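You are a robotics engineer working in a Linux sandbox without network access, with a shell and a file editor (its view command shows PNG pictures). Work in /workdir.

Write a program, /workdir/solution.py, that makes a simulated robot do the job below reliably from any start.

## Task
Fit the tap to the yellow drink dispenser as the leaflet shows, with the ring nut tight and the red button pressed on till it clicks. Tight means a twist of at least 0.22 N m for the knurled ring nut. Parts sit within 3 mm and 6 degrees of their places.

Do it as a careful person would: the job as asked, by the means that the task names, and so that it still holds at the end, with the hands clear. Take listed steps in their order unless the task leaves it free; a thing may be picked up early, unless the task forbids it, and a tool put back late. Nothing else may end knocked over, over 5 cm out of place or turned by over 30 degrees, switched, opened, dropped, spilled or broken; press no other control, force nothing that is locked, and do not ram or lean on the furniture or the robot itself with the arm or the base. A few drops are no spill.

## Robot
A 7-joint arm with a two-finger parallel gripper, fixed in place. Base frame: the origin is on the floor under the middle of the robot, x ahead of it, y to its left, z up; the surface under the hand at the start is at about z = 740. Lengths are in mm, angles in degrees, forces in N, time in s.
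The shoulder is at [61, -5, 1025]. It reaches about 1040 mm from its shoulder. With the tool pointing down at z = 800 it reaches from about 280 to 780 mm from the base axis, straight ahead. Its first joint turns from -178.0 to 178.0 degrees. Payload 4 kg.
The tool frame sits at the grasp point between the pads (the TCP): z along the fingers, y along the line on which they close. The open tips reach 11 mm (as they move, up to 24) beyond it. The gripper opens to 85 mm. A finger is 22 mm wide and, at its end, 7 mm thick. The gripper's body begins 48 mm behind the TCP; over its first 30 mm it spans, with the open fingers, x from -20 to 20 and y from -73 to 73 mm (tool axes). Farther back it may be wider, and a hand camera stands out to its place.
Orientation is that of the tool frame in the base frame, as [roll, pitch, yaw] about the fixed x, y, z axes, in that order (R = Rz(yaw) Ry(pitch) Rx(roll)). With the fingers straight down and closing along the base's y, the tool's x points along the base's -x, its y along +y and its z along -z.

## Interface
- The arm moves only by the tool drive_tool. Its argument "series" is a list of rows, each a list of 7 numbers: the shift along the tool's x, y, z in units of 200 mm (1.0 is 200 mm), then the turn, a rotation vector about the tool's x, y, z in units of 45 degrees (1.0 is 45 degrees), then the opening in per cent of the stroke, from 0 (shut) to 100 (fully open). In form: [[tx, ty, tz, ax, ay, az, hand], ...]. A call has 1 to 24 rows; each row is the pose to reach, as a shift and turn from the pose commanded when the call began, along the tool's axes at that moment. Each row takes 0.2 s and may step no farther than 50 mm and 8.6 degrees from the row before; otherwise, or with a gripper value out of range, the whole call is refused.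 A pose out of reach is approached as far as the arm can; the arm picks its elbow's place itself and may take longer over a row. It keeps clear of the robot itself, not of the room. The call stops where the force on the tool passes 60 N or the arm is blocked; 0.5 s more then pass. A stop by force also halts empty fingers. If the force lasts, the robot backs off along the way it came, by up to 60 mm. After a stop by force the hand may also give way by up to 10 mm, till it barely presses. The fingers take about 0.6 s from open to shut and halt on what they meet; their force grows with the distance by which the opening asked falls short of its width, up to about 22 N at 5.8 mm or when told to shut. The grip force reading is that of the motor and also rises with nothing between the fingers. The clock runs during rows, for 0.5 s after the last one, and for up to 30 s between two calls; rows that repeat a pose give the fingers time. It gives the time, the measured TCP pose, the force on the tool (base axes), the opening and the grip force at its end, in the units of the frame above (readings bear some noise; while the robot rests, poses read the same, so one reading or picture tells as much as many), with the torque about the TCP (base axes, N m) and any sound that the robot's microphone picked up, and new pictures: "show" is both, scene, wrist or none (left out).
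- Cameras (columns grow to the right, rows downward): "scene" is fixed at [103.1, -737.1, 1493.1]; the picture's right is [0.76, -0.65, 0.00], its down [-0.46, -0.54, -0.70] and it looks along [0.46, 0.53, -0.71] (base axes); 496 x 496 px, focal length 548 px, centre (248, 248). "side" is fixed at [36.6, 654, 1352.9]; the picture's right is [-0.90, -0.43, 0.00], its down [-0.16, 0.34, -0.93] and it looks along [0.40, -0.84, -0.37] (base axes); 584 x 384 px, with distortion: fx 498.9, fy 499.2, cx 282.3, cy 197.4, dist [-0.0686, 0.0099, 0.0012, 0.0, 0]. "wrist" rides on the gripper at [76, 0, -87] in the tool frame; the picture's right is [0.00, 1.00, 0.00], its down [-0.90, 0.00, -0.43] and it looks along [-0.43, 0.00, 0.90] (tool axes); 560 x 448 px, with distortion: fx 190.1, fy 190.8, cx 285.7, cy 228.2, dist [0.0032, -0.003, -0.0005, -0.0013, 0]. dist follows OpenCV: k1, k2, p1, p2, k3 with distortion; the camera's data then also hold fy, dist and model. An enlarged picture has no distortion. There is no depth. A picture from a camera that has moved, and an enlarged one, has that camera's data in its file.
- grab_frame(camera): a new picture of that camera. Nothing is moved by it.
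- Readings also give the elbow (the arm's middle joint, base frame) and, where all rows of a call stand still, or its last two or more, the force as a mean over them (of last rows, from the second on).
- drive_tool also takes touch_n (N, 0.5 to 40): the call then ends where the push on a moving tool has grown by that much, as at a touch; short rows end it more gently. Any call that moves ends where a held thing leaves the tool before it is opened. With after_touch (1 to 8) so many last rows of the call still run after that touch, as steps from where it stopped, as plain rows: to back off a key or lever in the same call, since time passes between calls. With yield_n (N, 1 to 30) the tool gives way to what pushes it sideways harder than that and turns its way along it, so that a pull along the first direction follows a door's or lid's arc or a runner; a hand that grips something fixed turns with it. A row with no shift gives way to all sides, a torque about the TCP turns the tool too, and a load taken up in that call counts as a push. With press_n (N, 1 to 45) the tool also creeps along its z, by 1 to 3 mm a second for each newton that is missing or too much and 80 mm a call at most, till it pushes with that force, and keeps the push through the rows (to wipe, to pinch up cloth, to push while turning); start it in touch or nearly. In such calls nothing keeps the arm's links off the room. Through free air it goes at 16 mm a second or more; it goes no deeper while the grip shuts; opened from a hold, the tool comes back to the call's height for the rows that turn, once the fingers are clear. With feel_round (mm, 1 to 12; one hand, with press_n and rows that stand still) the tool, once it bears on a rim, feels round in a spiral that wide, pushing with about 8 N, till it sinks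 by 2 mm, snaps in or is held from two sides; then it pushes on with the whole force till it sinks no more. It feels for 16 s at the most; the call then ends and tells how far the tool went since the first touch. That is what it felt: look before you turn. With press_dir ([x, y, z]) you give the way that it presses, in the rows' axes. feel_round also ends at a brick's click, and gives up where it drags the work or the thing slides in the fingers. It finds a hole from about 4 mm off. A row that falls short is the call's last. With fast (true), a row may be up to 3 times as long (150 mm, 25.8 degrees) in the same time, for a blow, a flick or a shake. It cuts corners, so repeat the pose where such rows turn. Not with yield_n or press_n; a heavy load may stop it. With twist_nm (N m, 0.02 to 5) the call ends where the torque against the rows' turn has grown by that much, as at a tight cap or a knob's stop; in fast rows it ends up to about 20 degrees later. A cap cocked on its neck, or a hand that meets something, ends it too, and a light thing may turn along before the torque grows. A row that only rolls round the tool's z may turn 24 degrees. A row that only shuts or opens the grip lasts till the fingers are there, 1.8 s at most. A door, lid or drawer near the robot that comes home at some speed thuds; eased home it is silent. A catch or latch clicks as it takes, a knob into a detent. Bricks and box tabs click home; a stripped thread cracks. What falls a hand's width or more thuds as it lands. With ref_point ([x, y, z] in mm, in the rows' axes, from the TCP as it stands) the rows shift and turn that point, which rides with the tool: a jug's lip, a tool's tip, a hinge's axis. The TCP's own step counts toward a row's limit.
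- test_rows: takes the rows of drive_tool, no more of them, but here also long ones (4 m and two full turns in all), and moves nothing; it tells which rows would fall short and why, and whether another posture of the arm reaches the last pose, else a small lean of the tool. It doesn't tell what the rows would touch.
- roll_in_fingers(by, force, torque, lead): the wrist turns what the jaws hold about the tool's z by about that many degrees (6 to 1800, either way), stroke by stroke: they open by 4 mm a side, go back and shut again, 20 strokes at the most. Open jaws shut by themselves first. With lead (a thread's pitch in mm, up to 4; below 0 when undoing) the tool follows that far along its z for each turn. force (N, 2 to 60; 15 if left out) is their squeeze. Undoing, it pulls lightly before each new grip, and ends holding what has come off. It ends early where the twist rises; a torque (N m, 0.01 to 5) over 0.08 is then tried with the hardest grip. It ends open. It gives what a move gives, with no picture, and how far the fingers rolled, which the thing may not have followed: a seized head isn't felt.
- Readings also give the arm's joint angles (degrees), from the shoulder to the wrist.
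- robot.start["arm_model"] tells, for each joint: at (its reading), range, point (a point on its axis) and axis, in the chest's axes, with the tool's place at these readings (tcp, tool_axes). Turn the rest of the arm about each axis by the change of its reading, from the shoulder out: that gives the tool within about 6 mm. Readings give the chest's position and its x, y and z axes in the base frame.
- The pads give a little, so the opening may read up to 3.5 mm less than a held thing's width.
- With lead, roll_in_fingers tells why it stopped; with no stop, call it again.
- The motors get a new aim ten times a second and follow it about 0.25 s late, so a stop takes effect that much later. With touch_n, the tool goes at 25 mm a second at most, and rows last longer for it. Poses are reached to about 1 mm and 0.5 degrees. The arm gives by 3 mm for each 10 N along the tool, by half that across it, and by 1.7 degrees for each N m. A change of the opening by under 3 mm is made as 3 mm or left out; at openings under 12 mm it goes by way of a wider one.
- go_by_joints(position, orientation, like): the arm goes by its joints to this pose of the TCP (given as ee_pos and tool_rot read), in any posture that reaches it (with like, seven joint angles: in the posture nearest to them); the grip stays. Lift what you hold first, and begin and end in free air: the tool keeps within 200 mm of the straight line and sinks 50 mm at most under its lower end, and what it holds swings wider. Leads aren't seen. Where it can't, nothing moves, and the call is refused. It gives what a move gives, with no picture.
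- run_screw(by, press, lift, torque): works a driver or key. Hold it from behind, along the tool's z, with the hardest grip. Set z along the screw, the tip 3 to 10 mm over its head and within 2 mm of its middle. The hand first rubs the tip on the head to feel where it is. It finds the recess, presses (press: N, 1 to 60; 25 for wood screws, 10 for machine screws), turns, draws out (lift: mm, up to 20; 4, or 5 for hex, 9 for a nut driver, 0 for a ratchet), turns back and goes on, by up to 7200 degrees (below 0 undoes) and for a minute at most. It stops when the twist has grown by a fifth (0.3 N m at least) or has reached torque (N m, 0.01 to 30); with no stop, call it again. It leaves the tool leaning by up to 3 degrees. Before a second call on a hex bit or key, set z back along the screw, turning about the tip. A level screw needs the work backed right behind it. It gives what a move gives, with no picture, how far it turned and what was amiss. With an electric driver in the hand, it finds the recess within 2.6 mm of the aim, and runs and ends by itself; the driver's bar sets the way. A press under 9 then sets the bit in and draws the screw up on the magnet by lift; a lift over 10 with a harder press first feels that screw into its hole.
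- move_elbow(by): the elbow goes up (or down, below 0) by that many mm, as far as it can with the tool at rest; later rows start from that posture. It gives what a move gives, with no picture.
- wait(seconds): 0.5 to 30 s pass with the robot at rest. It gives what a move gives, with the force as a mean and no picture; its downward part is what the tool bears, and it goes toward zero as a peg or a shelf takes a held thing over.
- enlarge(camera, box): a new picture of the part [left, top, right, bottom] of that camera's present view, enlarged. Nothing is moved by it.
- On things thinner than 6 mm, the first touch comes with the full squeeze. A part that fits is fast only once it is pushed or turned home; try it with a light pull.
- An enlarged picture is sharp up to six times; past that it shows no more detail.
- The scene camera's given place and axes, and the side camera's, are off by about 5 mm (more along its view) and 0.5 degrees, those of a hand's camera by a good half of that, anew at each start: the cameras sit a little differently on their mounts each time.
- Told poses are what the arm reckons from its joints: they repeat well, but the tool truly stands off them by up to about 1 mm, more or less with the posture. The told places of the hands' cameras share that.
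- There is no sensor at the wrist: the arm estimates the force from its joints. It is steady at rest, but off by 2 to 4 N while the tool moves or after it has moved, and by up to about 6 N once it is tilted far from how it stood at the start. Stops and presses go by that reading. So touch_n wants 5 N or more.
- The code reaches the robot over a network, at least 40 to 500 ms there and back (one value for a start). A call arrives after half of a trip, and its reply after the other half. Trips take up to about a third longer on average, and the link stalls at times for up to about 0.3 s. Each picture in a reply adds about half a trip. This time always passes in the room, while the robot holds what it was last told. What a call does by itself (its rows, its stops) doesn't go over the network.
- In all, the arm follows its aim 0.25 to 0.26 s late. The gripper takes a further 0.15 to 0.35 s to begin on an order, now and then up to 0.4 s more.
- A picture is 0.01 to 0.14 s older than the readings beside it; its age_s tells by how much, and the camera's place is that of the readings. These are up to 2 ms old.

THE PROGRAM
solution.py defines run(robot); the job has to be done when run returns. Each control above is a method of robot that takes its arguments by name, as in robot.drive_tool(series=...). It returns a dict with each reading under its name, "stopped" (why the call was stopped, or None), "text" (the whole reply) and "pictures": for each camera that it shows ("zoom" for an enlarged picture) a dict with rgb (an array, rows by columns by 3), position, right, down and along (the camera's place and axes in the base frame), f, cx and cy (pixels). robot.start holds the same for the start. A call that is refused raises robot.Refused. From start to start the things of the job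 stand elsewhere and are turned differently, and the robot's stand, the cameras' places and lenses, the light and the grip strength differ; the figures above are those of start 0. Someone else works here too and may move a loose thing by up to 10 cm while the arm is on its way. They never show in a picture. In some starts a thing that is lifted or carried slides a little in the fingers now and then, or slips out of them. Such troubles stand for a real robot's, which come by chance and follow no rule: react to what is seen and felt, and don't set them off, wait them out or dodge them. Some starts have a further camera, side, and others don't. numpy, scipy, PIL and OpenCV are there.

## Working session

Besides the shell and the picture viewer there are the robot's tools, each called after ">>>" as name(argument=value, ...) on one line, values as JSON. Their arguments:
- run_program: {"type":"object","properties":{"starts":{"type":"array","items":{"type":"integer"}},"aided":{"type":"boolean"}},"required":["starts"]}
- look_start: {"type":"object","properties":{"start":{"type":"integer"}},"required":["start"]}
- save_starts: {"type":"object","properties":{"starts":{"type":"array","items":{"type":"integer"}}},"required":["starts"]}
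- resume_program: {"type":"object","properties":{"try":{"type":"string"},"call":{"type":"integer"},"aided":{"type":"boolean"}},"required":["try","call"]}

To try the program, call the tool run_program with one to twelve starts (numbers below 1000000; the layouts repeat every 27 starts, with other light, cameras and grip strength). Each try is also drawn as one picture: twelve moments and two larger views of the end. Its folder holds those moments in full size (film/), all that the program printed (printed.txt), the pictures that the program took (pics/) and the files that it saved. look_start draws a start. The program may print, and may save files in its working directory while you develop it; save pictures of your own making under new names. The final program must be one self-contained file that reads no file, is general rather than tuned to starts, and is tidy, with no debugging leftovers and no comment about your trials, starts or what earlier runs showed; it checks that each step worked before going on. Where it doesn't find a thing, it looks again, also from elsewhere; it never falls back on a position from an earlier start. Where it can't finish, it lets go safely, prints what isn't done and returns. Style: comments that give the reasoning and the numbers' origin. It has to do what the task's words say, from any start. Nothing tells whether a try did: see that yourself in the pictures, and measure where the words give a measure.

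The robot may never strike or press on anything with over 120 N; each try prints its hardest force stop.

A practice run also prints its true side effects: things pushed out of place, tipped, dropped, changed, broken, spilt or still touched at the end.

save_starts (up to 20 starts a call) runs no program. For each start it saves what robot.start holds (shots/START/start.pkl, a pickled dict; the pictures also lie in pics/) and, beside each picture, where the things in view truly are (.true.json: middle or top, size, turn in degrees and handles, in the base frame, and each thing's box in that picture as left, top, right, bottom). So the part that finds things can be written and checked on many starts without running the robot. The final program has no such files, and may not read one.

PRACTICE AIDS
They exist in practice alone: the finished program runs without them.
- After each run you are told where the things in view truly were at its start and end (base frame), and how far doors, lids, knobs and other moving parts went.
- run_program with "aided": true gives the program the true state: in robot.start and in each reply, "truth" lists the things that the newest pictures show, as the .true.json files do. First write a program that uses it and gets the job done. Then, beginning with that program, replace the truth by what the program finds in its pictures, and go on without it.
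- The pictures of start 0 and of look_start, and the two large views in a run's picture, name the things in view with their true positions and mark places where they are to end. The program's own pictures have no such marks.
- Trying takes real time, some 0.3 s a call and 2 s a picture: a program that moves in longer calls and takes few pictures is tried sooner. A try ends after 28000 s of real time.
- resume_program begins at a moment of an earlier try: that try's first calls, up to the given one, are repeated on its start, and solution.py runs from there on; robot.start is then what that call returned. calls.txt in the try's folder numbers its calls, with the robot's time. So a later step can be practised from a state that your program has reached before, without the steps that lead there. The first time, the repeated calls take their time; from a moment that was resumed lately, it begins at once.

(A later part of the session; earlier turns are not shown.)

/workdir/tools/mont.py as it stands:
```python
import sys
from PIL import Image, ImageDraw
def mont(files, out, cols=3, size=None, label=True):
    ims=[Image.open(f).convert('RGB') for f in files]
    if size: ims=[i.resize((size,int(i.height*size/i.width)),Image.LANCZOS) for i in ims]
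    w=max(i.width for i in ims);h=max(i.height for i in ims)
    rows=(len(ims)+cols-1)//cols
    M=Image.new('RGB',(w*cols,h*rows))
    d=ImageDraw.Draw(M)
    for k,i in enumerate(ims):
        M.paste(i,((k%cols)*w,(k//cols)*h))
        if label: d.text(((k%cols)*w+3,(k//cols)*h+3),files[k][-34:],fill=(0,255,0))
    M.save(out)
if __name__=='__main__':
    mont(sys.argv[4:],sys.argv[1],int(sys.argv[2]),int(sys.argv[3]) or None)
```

View /tmp/a.png

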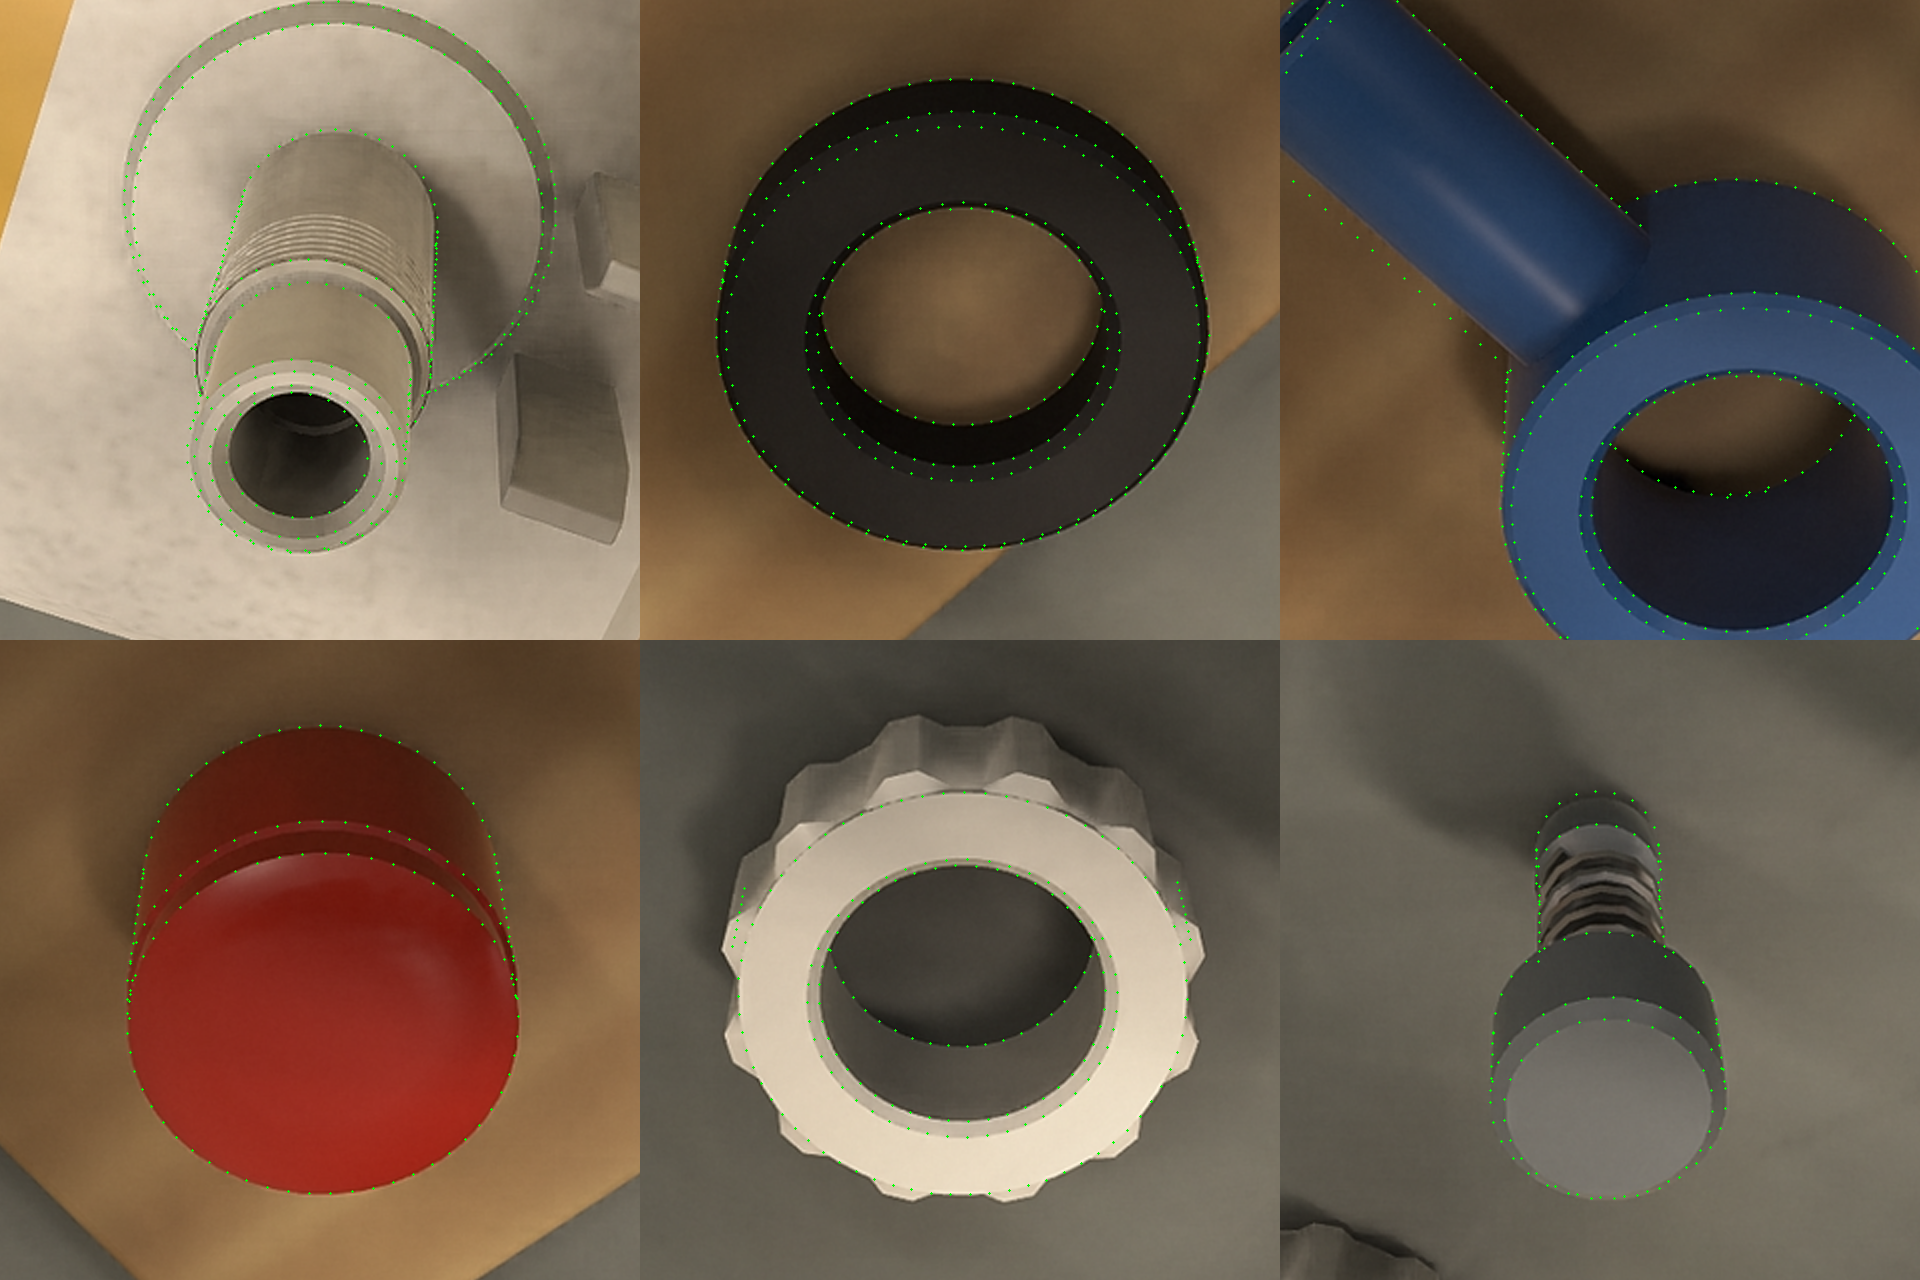

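```bash
cd /workdir; ls; ls src dev tools runs | head -80; cat src/10_head.py src/20_shapes.py src/30_view.py
```

```text
dev
pics
runs
shots
solution.py
src
start0
tools
dev:
base0.py
base1.py
e1.py
e2.py
e3.py
e4.py
e5.py
e6.py
e7.py
m1.py
m2.py
m3.py
m4.py
m5.py
meas.py
t1.py

runs:
001_start0
003_start0
004_start0
005_start0
006_start0
007_start0
008_start0
009_start0
010_start0
011_start0
012_start0

src:
10_head.py
20_shapes.py
30_view.py

tools:
last.sh
mont.py
pr.sh
"""Fit the tap to the drink dispenser, in the leaflet's order: seal, spout, ring nut, stem, button.

Every part is a turned shape of known size, so it is found and measured by matching its outline to the edges
in enlarged pictures of the hand camera: on the table, again in the fingers, and once more on the dispenser.
Lengths are in mm, angles in degrees, and a pose is a pair (place, 3x3 axes).
"""
import cv2
import numpy as np
from scipy.ndimage import map_coordinates, maximum_filter
from scipy.optimize import least_squares, minimize
from scipy.spatial.transform import Rotation

X, Y, Z = np.eye(3)


class Trouble(Exception):
    """A step cannot be finished."""


def unit(v):
    return v / np.linalg.norm(v, axis=-1, keepdims=True)


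def turn(vector):
    """The rotation by a rotation vector in degrees."""
    return Rotation.from_rotvec(vector, degrees=True).as_matrix()


def wrap(angle):
    return (angle + 180) % 360 - 180


def heading(v):
    return np.degrees(np.arctan2(v[1], v[0]))


def level(angle):
    """The level unit vector with this heading."""
    return turn(Z * angle) @ X


def between(a, b):
    return np.degrees(np.arccos(np.clip(unit(a) @ unit(b), -1, 1)))


def swing(a, b):
    """The shortest rotation vector that takes direction a to direction b."""
    axis = np.cross(a, b)
    return axis / (np.linalg.norm(axis) + 1e-12) * between(a, b)


# ---------------------------------------------------------------------------------------------------- shapes

class Lathe:
    """A turned solid, from the corners (radius, height) of its section, set at a pose in a shape's frame."""
    CELL = 0.1

    def __init__(self, corners, place=(0, 0, 0), axes=np.eye(3), blunt=()):
        self.corners = np.array(corners, float)
        self.place, self.axes = np.array(place, float), axes
        self.blunt = blunt  # corners that show no edge
        self.low = np.array([0, self.corners[:, 1].min() - 1])
        cells = np.round((self.corners - self.low) / self.CELL).astype(np.int32)
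        section = np.zeros(cells.max(0)[::-1] + 10, np.uint8)
        cv2.fillPoly(section, [cells], 1)
        # Shrunk a little, so that a point on the surface is not hidden by that same surface.
        self.section = cv2.erode(section, np.ones((5, 5), np.uint8)) > 0

    def moved(self, height):
        return Lathe(self.corners, self.place + Z * height, self.axes, self.blunt)

    def holds(self, points):
        q = (points - self.place) @ self.axes
        rows, columns = self.section.shape
        r = np.minimum(np.hypot(q[..., 0], q[..., 1]) / self.CELL + 0.5, columns - 1).astype(int)
        h = np.clip((q[..., 2] - self.low[1]) / self.CELL + 0.5, 0, rows - 1).astype(int)
        return self.section[h, r]

    @staticmethod
    def circle(r, h, gap):
        a = np.linspace(0, 2 * np.pi, max(12, int(2 * np.pi * r / gap)), endpoint=False)
        return np.c_[r * np.cos(a), r * np.sin(a), h + 0 * a], np.c_[-np.sin(a), np.cos(a), 0 * a]

    def sides(self):
        return zip(self.corners, np.roll(self.corners, -1, axis=0))

    def edges(self, eye, gap):
        """Points on the rims and on the walls' contours as seen from eye, with the direction of their line."""
        eye = (eye - self.place) @ self.axes
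        lines = [self.circle(r, h, gap) for k, (r, h) in enumerate(self.corners) if r > 0 and k not in self.blunt]
        for (r0, h0), (r1, h1) in self.sides():
            if r0 == r1 and h1 > h0 + 2 and np.hypot(*eye[:2]) > r0 > 0:
                h = np.arange(h0 + gap / 2, h1, gap)
                for side in (-1, 1):
                    a = np.arctan2(eye[1], eye[0]) + side * np.arccos(r0 / np.hypot(*eye[:2]))
                    lines.append((np.c_[r0 * np.cos(a) + 0 * h, r0 * np.sin(a) + 0 * h, h], np.tile(Z, (len(h), 1))))
        points, directions = (np.vstack(part) for part in zip(*lines))
        return points @ self.axes.T + self.place, directions @ self.axes.T

    def skin(self, gap):
        """Points spread over the surface."""
        rings = []
        for a, b in self.sides():
            n = int(np.linalg.norm(b - a) / gap + 0.5)
            rings += [self.circle(*(a + (b - a) * (k + 0.5) / n), gap)[0] for k in range(n) if a[0] + b[0] > 0]
        return np.vstack(rings) @ self.axes.T + self.place


class Shape:
    """One or more turned solids. Its z is the axis, with z = 0 at its underside."""
    RAY = np.geomspace(0.3, 90, 70)  # distances at which a line of sight is tried

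    def __init__(self, *solids, hidden_by=()):
        self.solids, self.hidden_by = solids, tuple(hidden_by)
        self.points = np.vstack([s.skin(2.0) for s in solids])
        self.middle = (self.points.min(0) + self.points.max(0)) / 2

    def visible(self, points, eye):
        rays = points[:, None] + unit(eye - points)[:, None] * self.RAY[:, None]
        return ~np.any([s.holds(rays).any(1) for s in self.solids + self.hidden_by], axis=0)

    def outline(self, pose, view, gap):
        """The edge points that this view sees, with their directions, in the shape's own frame."""
        eye = np.linalg.solve(pose[1], view.eye - pose[0])
        points, directions = (np.vstack(part) for part in zip(*(s.edges(eye, gap) for s in self.solids)))
        keep = self.visible(points, eye) & view.sees(points @ pose[1].T + pose[0])
        return points[keep], directions[keep]

    def colour(self, pose, view):
        """The median colour that the view shows on the shape's surface."""
        eye = np.linalg.solve(pose[1], view.eye - pose[0])
        points = self.points[self.visible(self.points, eye)] @ pose[1].T + pose[0]
        points = points[view.sees(points)]
        return np.median(view.sample(view.rgb, points), axis=0) + 1 if len(points) else np.ones(3)


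def ring(inner, outer, height, bevel=0.8):
    """A ring with bevelled edges. Of the lower bevels only the ends of the walls can be seen."""
    return Lathe([(inner + bevel, 0), (outer - bevel, 0), (outer, bevel), (outer, height - bevel),
                  (outer - bevel, height), (inner + bevel, height), (inner, height - bevel), (inner, bevel)])


# All sizes were measured on the parts, in enlarged pictures from several sides.
SEAL = Shape(ring(10.6, 18, 8))
SPOUT = Shape(ring(10.6, 17, 20),
              Lathe([(4.5, 16), (7, 16), (7, 44.3), (6.3, 45), (4.5, 45)], (0, 0, 10), turn(Y * 90), blunt=(0, 1)))
# The nut's 12 knurls reach out to 18 mm; between them no round edge shows.
NUT = Shape(Lathe([(11.4, 0), (16.5, 0), (17.3, 1), (17.3, 13), (16.5, 14), (11.4, 14), (10.55, 13.1), (10.55, 0.9)],
                  blunt=(2, 3)))
STEM = Shape(Lathe([(0, 0), (4, 0), (4.8, 0.8), (4.8, 7), (4.5, 7.3), (4.5, 30), (7.5, 30), (7.5, 38.8), (6.6, 40),
                    (0, 40)], blunt=(4, 5)))
BUTTON = Shape(Lathe([(9.5, 0), (13.5, 0), (13.5, 17), (13.2, 17.3), (13.2, 21.3), (8, 22.7), (0, 23), (0, 18),
                      (9.5, 18)], blunt=(3, 5, 8)))
HOLDER = Shape(ring(5.6, 13, 16))  # the wooden socket on the parts board
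# The dispenser's threaded stub, with z = 0 at its top. The dispenser's own top is 56 below.
STUB = Shape(Lathe([(5.55, -56), (22.5, -56), (21.1, -53), (10.2, -53), (10.2, -17.6), (8.55, -16.4), (8.55, -0.8),
                    (7.9, 0), (6.75, 0), (5.55, -1.2)], blunt=(0,)))


# ---------------------------------------------------------------------------------------------------- pictures

class View:
    """A picture with its camera. mount is the camera's error: a shift and a turn along its own axes."""

    def __init__(self, picture, mount=np.zeros(6), blockers=()):
        self.rgb = picture['rgb'].astype(np.float32)
        self.size = np.array(self.rgb.shape[1::-1])
        self.focal = np.array([picture['f'], picture.get('fy', picture['f'])])
        self.centre = np.array([picture['cx'], picture['cy']])
        axes = np.array([picture['right'], picture['down'], picture['along']]).T
        self.told = np.array(picture['position']), Rotation.from_matrix(axes).as_matrix()
        self.remount(mount)
        self.fields = {}
        self.free = np.ones(self.rgb.shape[:2], np.uint8)
        for corners in blockers:  # convex bodies in front of everything else: the fingers
            cv2.fillConvexPoly(self.free, cv2.convexHull(self.project(corners).astype(np.int32)), 0)

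    def remount(self, mount):
        place, axes = self.told
        self.eye, self.axes = place + axes @ mount[:3], axes @ turn(mount[3:])

    def project(self, points):
        v = (points - self.eye) @ self.axes
        return self.centre + self.focal * v[..., :2] / np.maximum(v[..., 2:], 1)

    def at_height(self, pixels, z):
        """Where the rays through these pixels come down to the height z."""
        pixels = np.asarray(pixels, float)
        rays = np.concatenate([(pixels - self.centre) / self.focal, np.ones_like(pixels[..., :1])], -1) @ self.axes.T
        return self.eye + rays * (z - self.eye[2]) / np.minimum(rays[..., 2:], -0.05)

    def scale(self, point):
        """Pixels for each mm at this point."""
        return self.focal[0] / max((point - self.eye) @ self.axes[:, 2], 20)

    def sees(self, points):
        pixels = self.project(points)
        inside = np.all((pixels > 2) & (pixels < self.size - 3), axis=-1)
        u, v = np.clip(pixels, 0, self.size - 1).astype(int).T
        return inside & (self.free[v, u] > 0)

    def sample(self, image, points):
        u, v = np.clip(self.project(points) + 0.5, 0, self.size - 1).astype(int).T
        return image[v, u]

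    def field(self, blur, sharp=False):
        """Each pixel's edge as a vector at twice the gradient's angle, so that either polarity counts alike
        and clutter averages to nothing. Its length saturates at 1, or, if sharp, peaks on the very edge."""
        key = round(blur, 1), sharp
        if key not in self.fields:
            # The logarithm makes an edge count by its contrast, in shade as in light.
            image = cv2.GaussianBlur(np.log(self.rgb + 20), (0, 0), key[0])
            gx, gy = (cv2.Scharr(image, -1, *d) * (key[0] + 0.7) / 32 for d in ((1, 0), (0, 1)))
            xx, yy, xy = (gx * gx).mean(2), (gy * gy).mean(2), (gx * gy).mean(2)
            power = xx + yy
            floor = 3 * np.median(power) + 0.012 ** 2  # well above this camera's grain
            divisor = (power + floor) ** (0.75 if sharp else 1)
            self.fields[key] = np.dstack([(xx - yy) / divisor, 2 * xy / divisor]).astype(np.float32)
        return self.fields[key]

    def normals(self, points, directions):
        """The pixels of edge points, and the field that an edge through each of them would have."""
        pixels = self.project(points)
        tx, ty = (self.project(points + 0.1 * directions) - pixels).T
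        return pixels, np.c_[ty * ty - tx * tx, -2 * tx * ty] / (tx * tx + ty * ty + 1e-9)[:, None]

    def agreement(self, outline, pose, blur, sharp=False):
        """How well an outline at this pose lies on edges: 1 at best, 0 by chance."""
        if len(outline[0]) < 10:
            return 0.0
        pixels, wanted = self.normals(outline[0] @ pose[1].T + pose[0], outline[1] @ pose[1].T)
        field = self.field(blur, sharp)
        return sum(map_coordinates(field[..., k], pixels.T[::-1], order=1) @ wanted[:, k] for k in (0, 1)) / len(pixels)


def sweep(view, shape, axes, z, near=None, within=np.inf, count=5):
    """The best (score, place) of a shape that stands with these axes at the height z, anywhere in the view."""
    width, height = view.size
    tile = 140  # pixels; within a tile the shape looks much the same
    scores = np.full((height, width), -1, np.float32)
    pixels = np.dstack(np.meshgrid(np.arange(width), np.arange(height)))
    lift = axes @ shape.middle
    places = view.at_height(pixels, z + lift[2]) - lift
    allowed = np.linalg.norm(places[..., :2] - (0 if near is None else near[:2]), axis=-1) <= within
    for top in range(0, height, tile):
        for left in range(0, width, tile):
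            rows, columns = np.nonzero(allowed[top:top + tile, left:left + tile])
            if not len(rows):
                continue
            low = np.array([left + columns.min(), top + rows.min()])
            high = np.array([left + columns.max(), top + rows.max()]) + 1
            middle = (low + high) // 2
            place = places[middle[1], middle[0]]
            scale = view.scale(place)
            eye = np.linalg.solve(axes, view.eye - place)
            points, directions = (np.vstack(p) for p in zip(*(s.edges(eye, 1.5) for s in shape.solids)))
            keep = shape.visible(points, eye)
            at, wanted = view.normals(points[keep] @ axes.T + place, directions[keep] @ axes.T)
            at = np.round(at - middle).astype(int)
            reach = np.abs(at).max()
            if scale < 0.5 or reach > width:
                continue
            kernel = np.zeros((2 * reach + 1, 2 * reach + 1, 2), np.float32)
            np.add.at(kernel, (at[:, 1] + reach, at[:, 0] + reach), wanted / len(at))
            field = view.field(max(0.7, round(0.3 * view.scale(places[height // 2, width // 2]), 1)))
            field = np.pad(field * view.free[..., None], ((reach, reach), (reach, reach), (0, 0)))
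            scores[low[1]:high[1], low[0]:high[0]] = cv2.matchTemplate(
                field[low[1]:high[1] + 2 * reach, low[0]:high[0] + 2 * reach], kernel, cv2.TM_CCORR)
    scores[~allowed] = -1
    peaks = np.argwhere((scores == maximum_filter(scores, 15)) & (scores > 0))
    peaks = sorted(peaks, key=lambda p: -scores[p[0], p[1]])[:count]
    return [(float(scores[v, u]), places[v, u]) for v, u in peaks]


def fit(views, shape, pose, shifts, turns=(), blurs=(0.6, 0.3, 0.13)):
    """Move a pose till the shape's outline lies on the edges, from coarse to fine; gives (score, pose).

    shifts and turns are the ways in which it may move (vectors in mm, rotation vectors in degrees), each as
    long as it takes to move the outline by about 1 mm. blurs are in mm."""
    ways = np.array([np.r_[s, 0, 0, 0] for s in shifts] + [np.r_[0, 0, 0, t] for t in turns])

    def moved(amounts):
        change = amounts @ ways
        axes = turn(change[3:]) @ pose[1] if len(turns) else pose[1]
        return pose[0] + (pose[1] - axes) @ shape.middle + change[:3], axes

    for blur in blurs:
        seen = [(v, shape.outline(pose, v, 1.0), max(0.7, blur * v.scale(pose[0]))) for v in views]
        simplex = np.vstack([np.zeros(len(ways)), np.eye(len(ways)) * blur])
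        best = minimize(lambda a: -sum(v.agreement(outline, moved(a), b, True) for v, outline, b in seen), simplex[0],
                        method='Nelder-Mead', options=dict(initial_simplex=simplex, xatol=0.01, fatol=1, maxfev=400))
        pose = moved(best.x)
    return float(np.mean([v.agreement(outline, pose, b) for v, outline, b in seen])), pose


def free_shifts(view, point):
    """Shifts across the line of sight and along it; the latter shows only in the size, so it is longer."""
    ray = unit(point - view.eye)
    across = unit(np.cross(ray, view.axes[:, 1]))
    return across, np.cross(ray, across), 6 * ray
```

```bash
cd /workdir; cat dev/base1.py; cat dev/t1.py; cat dev/e7.py; cat tools/*.sh
```

```text
import numpy as np, pickle
from PIL import Image
from scipy.spatial.transform import Rotation as Rot
np.set_printoptions(suppress=True,precision=2,linewidth=200)
def down(yaw):
    c,s=np.cos(np.radians(yaw)),np.sin(np.radians(yaw))
    return np.array([[c,s,0],[s,-c,0],[0,0,-1.]])
def azim(P): return np.degrees(np.arctan2(P[1],P[0]-60))
class Arm:
    def __init__(s,robot):
        s.r=robot; s.take(robot.start); s.hand=100 if s.w>84 else 0; s.log=[]; s.sync()
    def sync(s): s.cp=s.p.copy(); s.cR=s.R.copy()
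    def take(s,r):
        s.last=r
        s.p=np.array(r['ee_pos'],float); s.R=Rot.from_euler('xyz',r['tool_rot'],degrees=True).as_matrix()
        s.w=r['gripper_width']; s.q=r['joint angles']; s.F=np.array(r['wrist_force'])
        return r
    def show(s,tag=''):
        r=s.last
        print(tag,'|',r['t'],r['ee_pos'],r['tool_rot'],'cmd',s.cp,'F',r['wrist_force'],'T',r['ft_torque'],'w',r['gripper_width'],r['grasp_force'],'|', [l for l in r['text'].split('\n') if not l.split(':')[0] in ('t','ee_pos','tool_rot','wrist_force','ft_torque','gripper_width','grasp_force','joint angles','elbow','chest position','chest axes','mean force') and not l.startswith('joints allow')])
    def move(s,p=None,R=None,hand=None,step=45,hold=1,**kw):
        p=s.cp if p is None else np.array(p,float); R=s.cR if R is None else R
        if hand is not None: s.hand=hand
        d=s.cR.T@(p-s.cp); a=Rot.from_matrix(s.cR.T@R).as_rotvec(degrees=True)
        n=int(max(1,np.ceil(np.linalg.norm(d)/step),np.ceil(np.linalg.norm(a)/8.3)))
        n=min(n,24)
        rows=[list(d*k/n/200)+list(a*k/n/45)+[s.hand] for k in range(1,n+1)]
        rows=(rows+[rows[-1]]*hold)[:24]
        r=s.take(s.r.drive_tool(series=[[float(v) for v in r] for r in rows],**kw))
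        s.cp=p.copy(); s.cR=R
        if r['stopped'] or 'press_n' in kw or 'out of reach' in r['text']: s.sync()
        elif abs(s.F[2])<4: s.cp+=.4*(s.p-s.cp)
        return r
    def fine(s,p,R=None):
        for k in range(4):
            s.move(p,R)
            if np.linalg.norm((s.p-p)[:2])<.45: break
    def z(s,z,**kw): return s.move([s.cp[0],s.cp[1],z],**kw)
    def grip(s,mm):
        s.hand=min(100,mm/.85)
        return s.take(s.r.drive_tool(series=[[0,0,0,0,0,0,s.hand]]*2))
    def zoom(s,P,name,half=47,camera='wrist'):
        pic=s.r.grab_frame(camera=camera)['pictures'][camera]
        v=np.array(P)-pic['position']; z=v@pic['along']
        u=pic['cx']+pic['f']*(v@pic['right'])/z; w=pic['cy']+pic['f']*(v@pic['down'])/z
        box=[int(u-half),int(w-half*.8),int(u+half),int(w+half*.8)]
        r=s.r.enlarge(camera=camera,box=box); zp=r['pictures']['zoom']
        Image.fromarray(zp['rgb']).save(f'z_{name}.png')
        s.log.append(dict(name=name,pic=pic,zoom=zp,p=s.p,R=s.R,box=box,q=s.q,w=s.w))
        pickle.dump(s.log,open('log.pkl','wb'))
        return zp
def truth(r):
    return {t['name'].split()[-1]:t for t in r.get('truth',[])}
def tr(a,*names):
    T=truth(a.r.grab_frame(camera='scene'))
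    print('   truth',[(n,T[n]['centre'],T[n]['yaw'],T[n]['tilt'],T[n]['foot_top_z']) for n in names if n in T])
import pickle,time
from PIL import Image
for f in ('10_head','20_shapes','30_view'): exec(open(f'/workdir/src/{f}.py').read())
np.set_printoptions(suppress=True,precision=2,linewidth=200)
def draw(view,shape,pose,k=2,gap=1.5):
    im=cv2.resize(view.rgb.astype(np.uint8),None,fx=k,fy=k,interpolation=cv2.INTER_CUBIC)
    P,T=shape.outline(pose,view,gap)
    for u in (view.project(P@pose[1].T+pose[0])+.5)*k-.5: cv2.circle(im,(int(round(u[0])),int(round(u[1]))),1,(0,255,0),-1)
    return im
def crop(im,c,h):
    im=np.pad(im,((h,h),(h,h),(0,0))); c=np.clip(c,0,np.array(im.shape[1::-1])-2*h-1).astype(int)
    return im[c[1]:c[1]+2*h,c[0]:c[0]+2*h]
def sheet(ims,cols,out):
    ims=list(ims)
    while len(ims)%cols: ims.append(ims[0]*0)
    Image.fromarray(np.vstack([np.hstack(ims[i:i+cols]) for i in range(0,len(ims),cols)])).save(out)
if __name__=='__main__':
    L=pickle.load(open('runs/003_start0/log.pkl','rb'))
    mount=pickle.load(open('/tmp/x.pkl','rb'))[4:]
    ims=[]
    for l in L:
        n=l['name'].split('_')[0]
        sh,z={'stub':(STUB,940),'seal':(SEAL,748),'spout':(SPOUT,748),'button':(BUTTON,748),'nut':(NUT,740),'stem':(STEM,740)}[n]
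        v=View(l['zoom'],mount); t=time.time()
        ax=turn(Z*-90)
        c=sweep(v,sh,ax,z); t1=time.time()
        s,pose=fit([v],sh,(c[0][1],ax),free_shifts(v,c[0][1]),[Z*2] if n=='spout' else [])
        print(l['name'],[round(a,2) for a,b in c[:3]],c[0][1],'fit',round(s,2),pose[0],round(heading(pose[1][:,0]),1),sh.colour(pose,v),'%.2f %.2f'%(t1-t,time.time()-t1))
        if l['name'] in ('stub_4','seal_0','spout_0','button_0','nut_0','stem_0'): ims.append(crop(draw(v,sh,pose),2*v.project(pose[0]+pose[1]@sh.middle),320))
    sheet(ims,3,'/tmp/a.png')
def run(robot):
    a=Arm(robot); a.hand=a.w/.85
    S=np.array([587.4,-248.2,940.])
    a.z(1010); print(a.q); a.move(R=down(-90)); a.zoom(S-[0,0,15],'after_nut',50)
    P=np.array([437.3,-567.75,740]); a.move([420,-500,1010],down(-130),hand=30/.85)
    a.move([P[0],P[1],840]); a.fine([P[0],P[1],820]); a.z(P[2]+31+24); a.show('at stem')
    a.grip(0); a.show('gripped')
    a.z(850); a.move([420,-500,1020]); a.show('lifted'); a.zoom(a.p-[0,0,30],'stem_up',50)
    a.move([S[0],S[1],1020]); a.fine([S[0],S[1],1000]); a.show('over'); a.zoom(a.p-[0,0,40],'stem_over',50)
    a.z(955,touch_n=6,step=3); a.show('down'); tr(a,'stem')
    a.zoom(S-[0,0,0],'stem_down_sc',42,'scene')
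    a.grip(30); a.z(1010); tr(a,'stem')
    a.zoom(S-[0,0,0],'stem_rel_sc',42,'scene'); a.zoom(S,'stem_rel',47)
    P=np.array([554.6,-401.2,748]); a.move([P[0],P[1],1010],down(-130),hand=42/.85)
    a.fine([P[0],P[1],820]); a.z(P[2]+8+24); a.show('at button')
    a.grip(0); a.show('gripped')
    a.z(1010); a.move([S[0],S[1],1010]); a.fine([S[0],S[1],990]); a.show('over'); a.zoom(a.p-[0,0,25],'button_over',50)
    a.z(950,touch_n=6,step=3); a.show('down'); tr(a,'stem','button')
    a.zoom(S-[0,0,0],'button_down_sc',42,'scene')
    for k in range(6):
        a.z(a.cp[2]-1.5); a.show('push'); tr(a,'stem','button')
    a.grip(40); a.z(1000); tr(a,'stem','button'); a.zoom(S-[0,0,0],'button_rel_sc',42,'scene'); a.zoom(S,'button_rel',47)
    a.grip(0); a.z(960,touch_n=6,step=3); a.show('touch')
    for k in range(8):
        a.z(a.cp[2]-1.5); a.show('push'); tr(a,'stem','button')
        if a.F[2]>35: break
    a.z(1000); tr(a,'stem','button','nut','dispenser'); a.zoom(S-[0,0,0],'button_end_sc',42,'scene'); a.zoom(S,'button_end',47)
ls -d /workdir/runs/* | tail -${1:-1}
R=${1:-$(sh /workdir/tools/last.sh)}
sed -e "s/the commanded pose now lies on the row's line, as far along as the tool got//" -e 's/cmd \[[^]]*\]//' $R/printed.txt | cut -c1-${2:-400}
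```

View /workdir/start0/pics/000_scene.png

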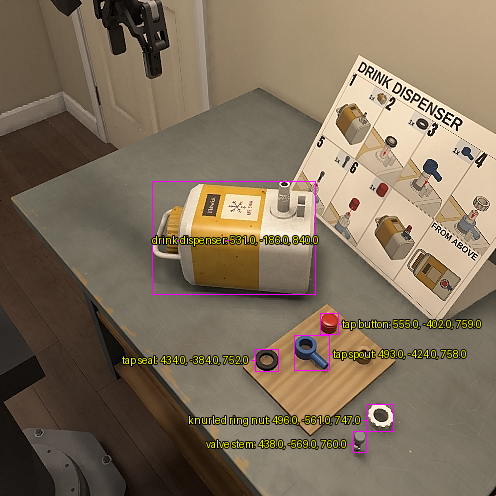

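```bash
cd /workdir; ls shots/0 shots/0/pics; cat shots/0/pics/*scene.true.json | head -c 4000; python tools/mont.py /tmp/m.png 4 400 shots/{0,1,2,3,4,5,6,7,8,9,10,11}/pics/*scene.png; python - <<'E'
import pickle
s=pickle.load(open('shots/0/start.pkl','rb'))
print(s.keys()); print(s['arm_model']); print(s['text'])
E
```

```text
shots/0:
pics
start.pkl

shots/0/pics:
000_scene.json
000_scene.png
000_scene.true.json
000_side.json
000_side.png
000_side.true.json
000_wrist.json
000_wrist.png
000_wrist.true.json
{"time_s": 0.0, "things": [{"name": "drink dispenser", "centre": [531.0, -186.0, 840.0], "size": [274.0, 144.0, 200.0], "yaw": -47.0, "tilt": 0, "foot_top_z": [740.0, 940.0], "box": [152, 181, 315, 294]}, {"name": "tap seal", "centre": [434.0, -384.0, 752.0], "size": [36.0, 36.0, 8.0], "yaw": 113.0, "tilt": 0, "foot_top_z": [748.0, 756.0], "box": [255, 349, 278, 371]}, {"name": "tap spout", "centre": [493.0, -424.0, 758.0], "size": [62.0, 34.0, 20.0], "yaw": -90.0, "tilt": 0, "foot_top_z": [748.0, 768.0], "box": [294, 335, 329, 370]}, {"name": "valve stem", "centre": [438.0, -569.0, 760.0], "size": [15.0, 15.0, 40.0], "yaw": -109.0, "tilt": 0, "foot_top_z": [740.0, 780.0], "box": [353, 431, 366, 452]}, {"name": "knurled ring nut", "centre": [496.0, -561.0, 747.0], "size": [36.0, 36.0, 14.0], "yaw": 153.0, "tilt": 0, "foot_top_z": [740.0, 754.0], "box": [367, 404, 393, 431]}, {"name": "tap button", "centre": [555.0, -402.0, 759.0], "size": [27.0, 27.0, 23.0], "yaw": -90.0, "tilt": 0, "foot_top_z": [748.0, 771.0], "box": [320, 313, 338, 334]}]}dict_keys(['stopped', 'text', 't', 'ee_pos', 'tool_rot', 'wrist_force', 'ft_torque', 'gripper_width', 'grasp_force', 'joint angles', 'elbow', 'chest position', 'chest axes', 'pictures', 'arm_model'])
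{'at': [15.28, 12.61, 35.42, 78.29, -7.34, 91.38, -160.62], 'range': [[-175.0, 175.0], [-126.0, 126.0], [-175.0, 175.0], [2.0, 145.0], [-175.0, 175.0], [-117.0, 117.0], [-175.0, 175.0]], 'point': [[60.0, 0.0, -128.4], [61.4, -5.2, 0.0], [107.4, 0.8, 205.3], [153.8, 18.9, 409.8], [352.6, -44.1, 414.0], [452.6, -78.9, 416.5], [452.7, -78.5, 249.0]], 'axis': [[0.0, 0.0, 1.0], [-0.2636, 0.9646, 0.0], [-0.2107, -0.0576, -0.9759], [0.3307, 0.9352, -0.1266], [-0.9435, 0.3304, -0.0239], [0.3305, 0.9438, 0.0012], [-0.0002, -0.0012, 1.0]], 'slides': [False, False, False, False, False, False, False], 'tcp': [452.7, -78.4, 107.0], 'tool_axes': [[-1.0, -0.0015, -0.0002], [-0.0015, 1.0, 0.0012], [0.0002, 0.0012, -1.0]]}
t: 0.0
ee_pos: [452.7, -78.4, 1131.8]
tool_rot: [179.9, 0.0, -179.9]
wrist_force: [0.0, 0.0, 0.0]
ft_torque: [0.0, 0.0, 0.0]
gripper_width: 85.2
grasp_force: 0.1
joint angles: [15.3, 12.6, 35.4, 78.3, -7.3, 91.4, -160.6]
elbow: [153.9, 19.0, 1435.0]
chest position: [0.0, -0.0, 1024.8]
chest axes: [[1.0, 0.0, 0.0], [0.0, 1.0, 0.0], [0.0, 0.0, 1.0]]
```

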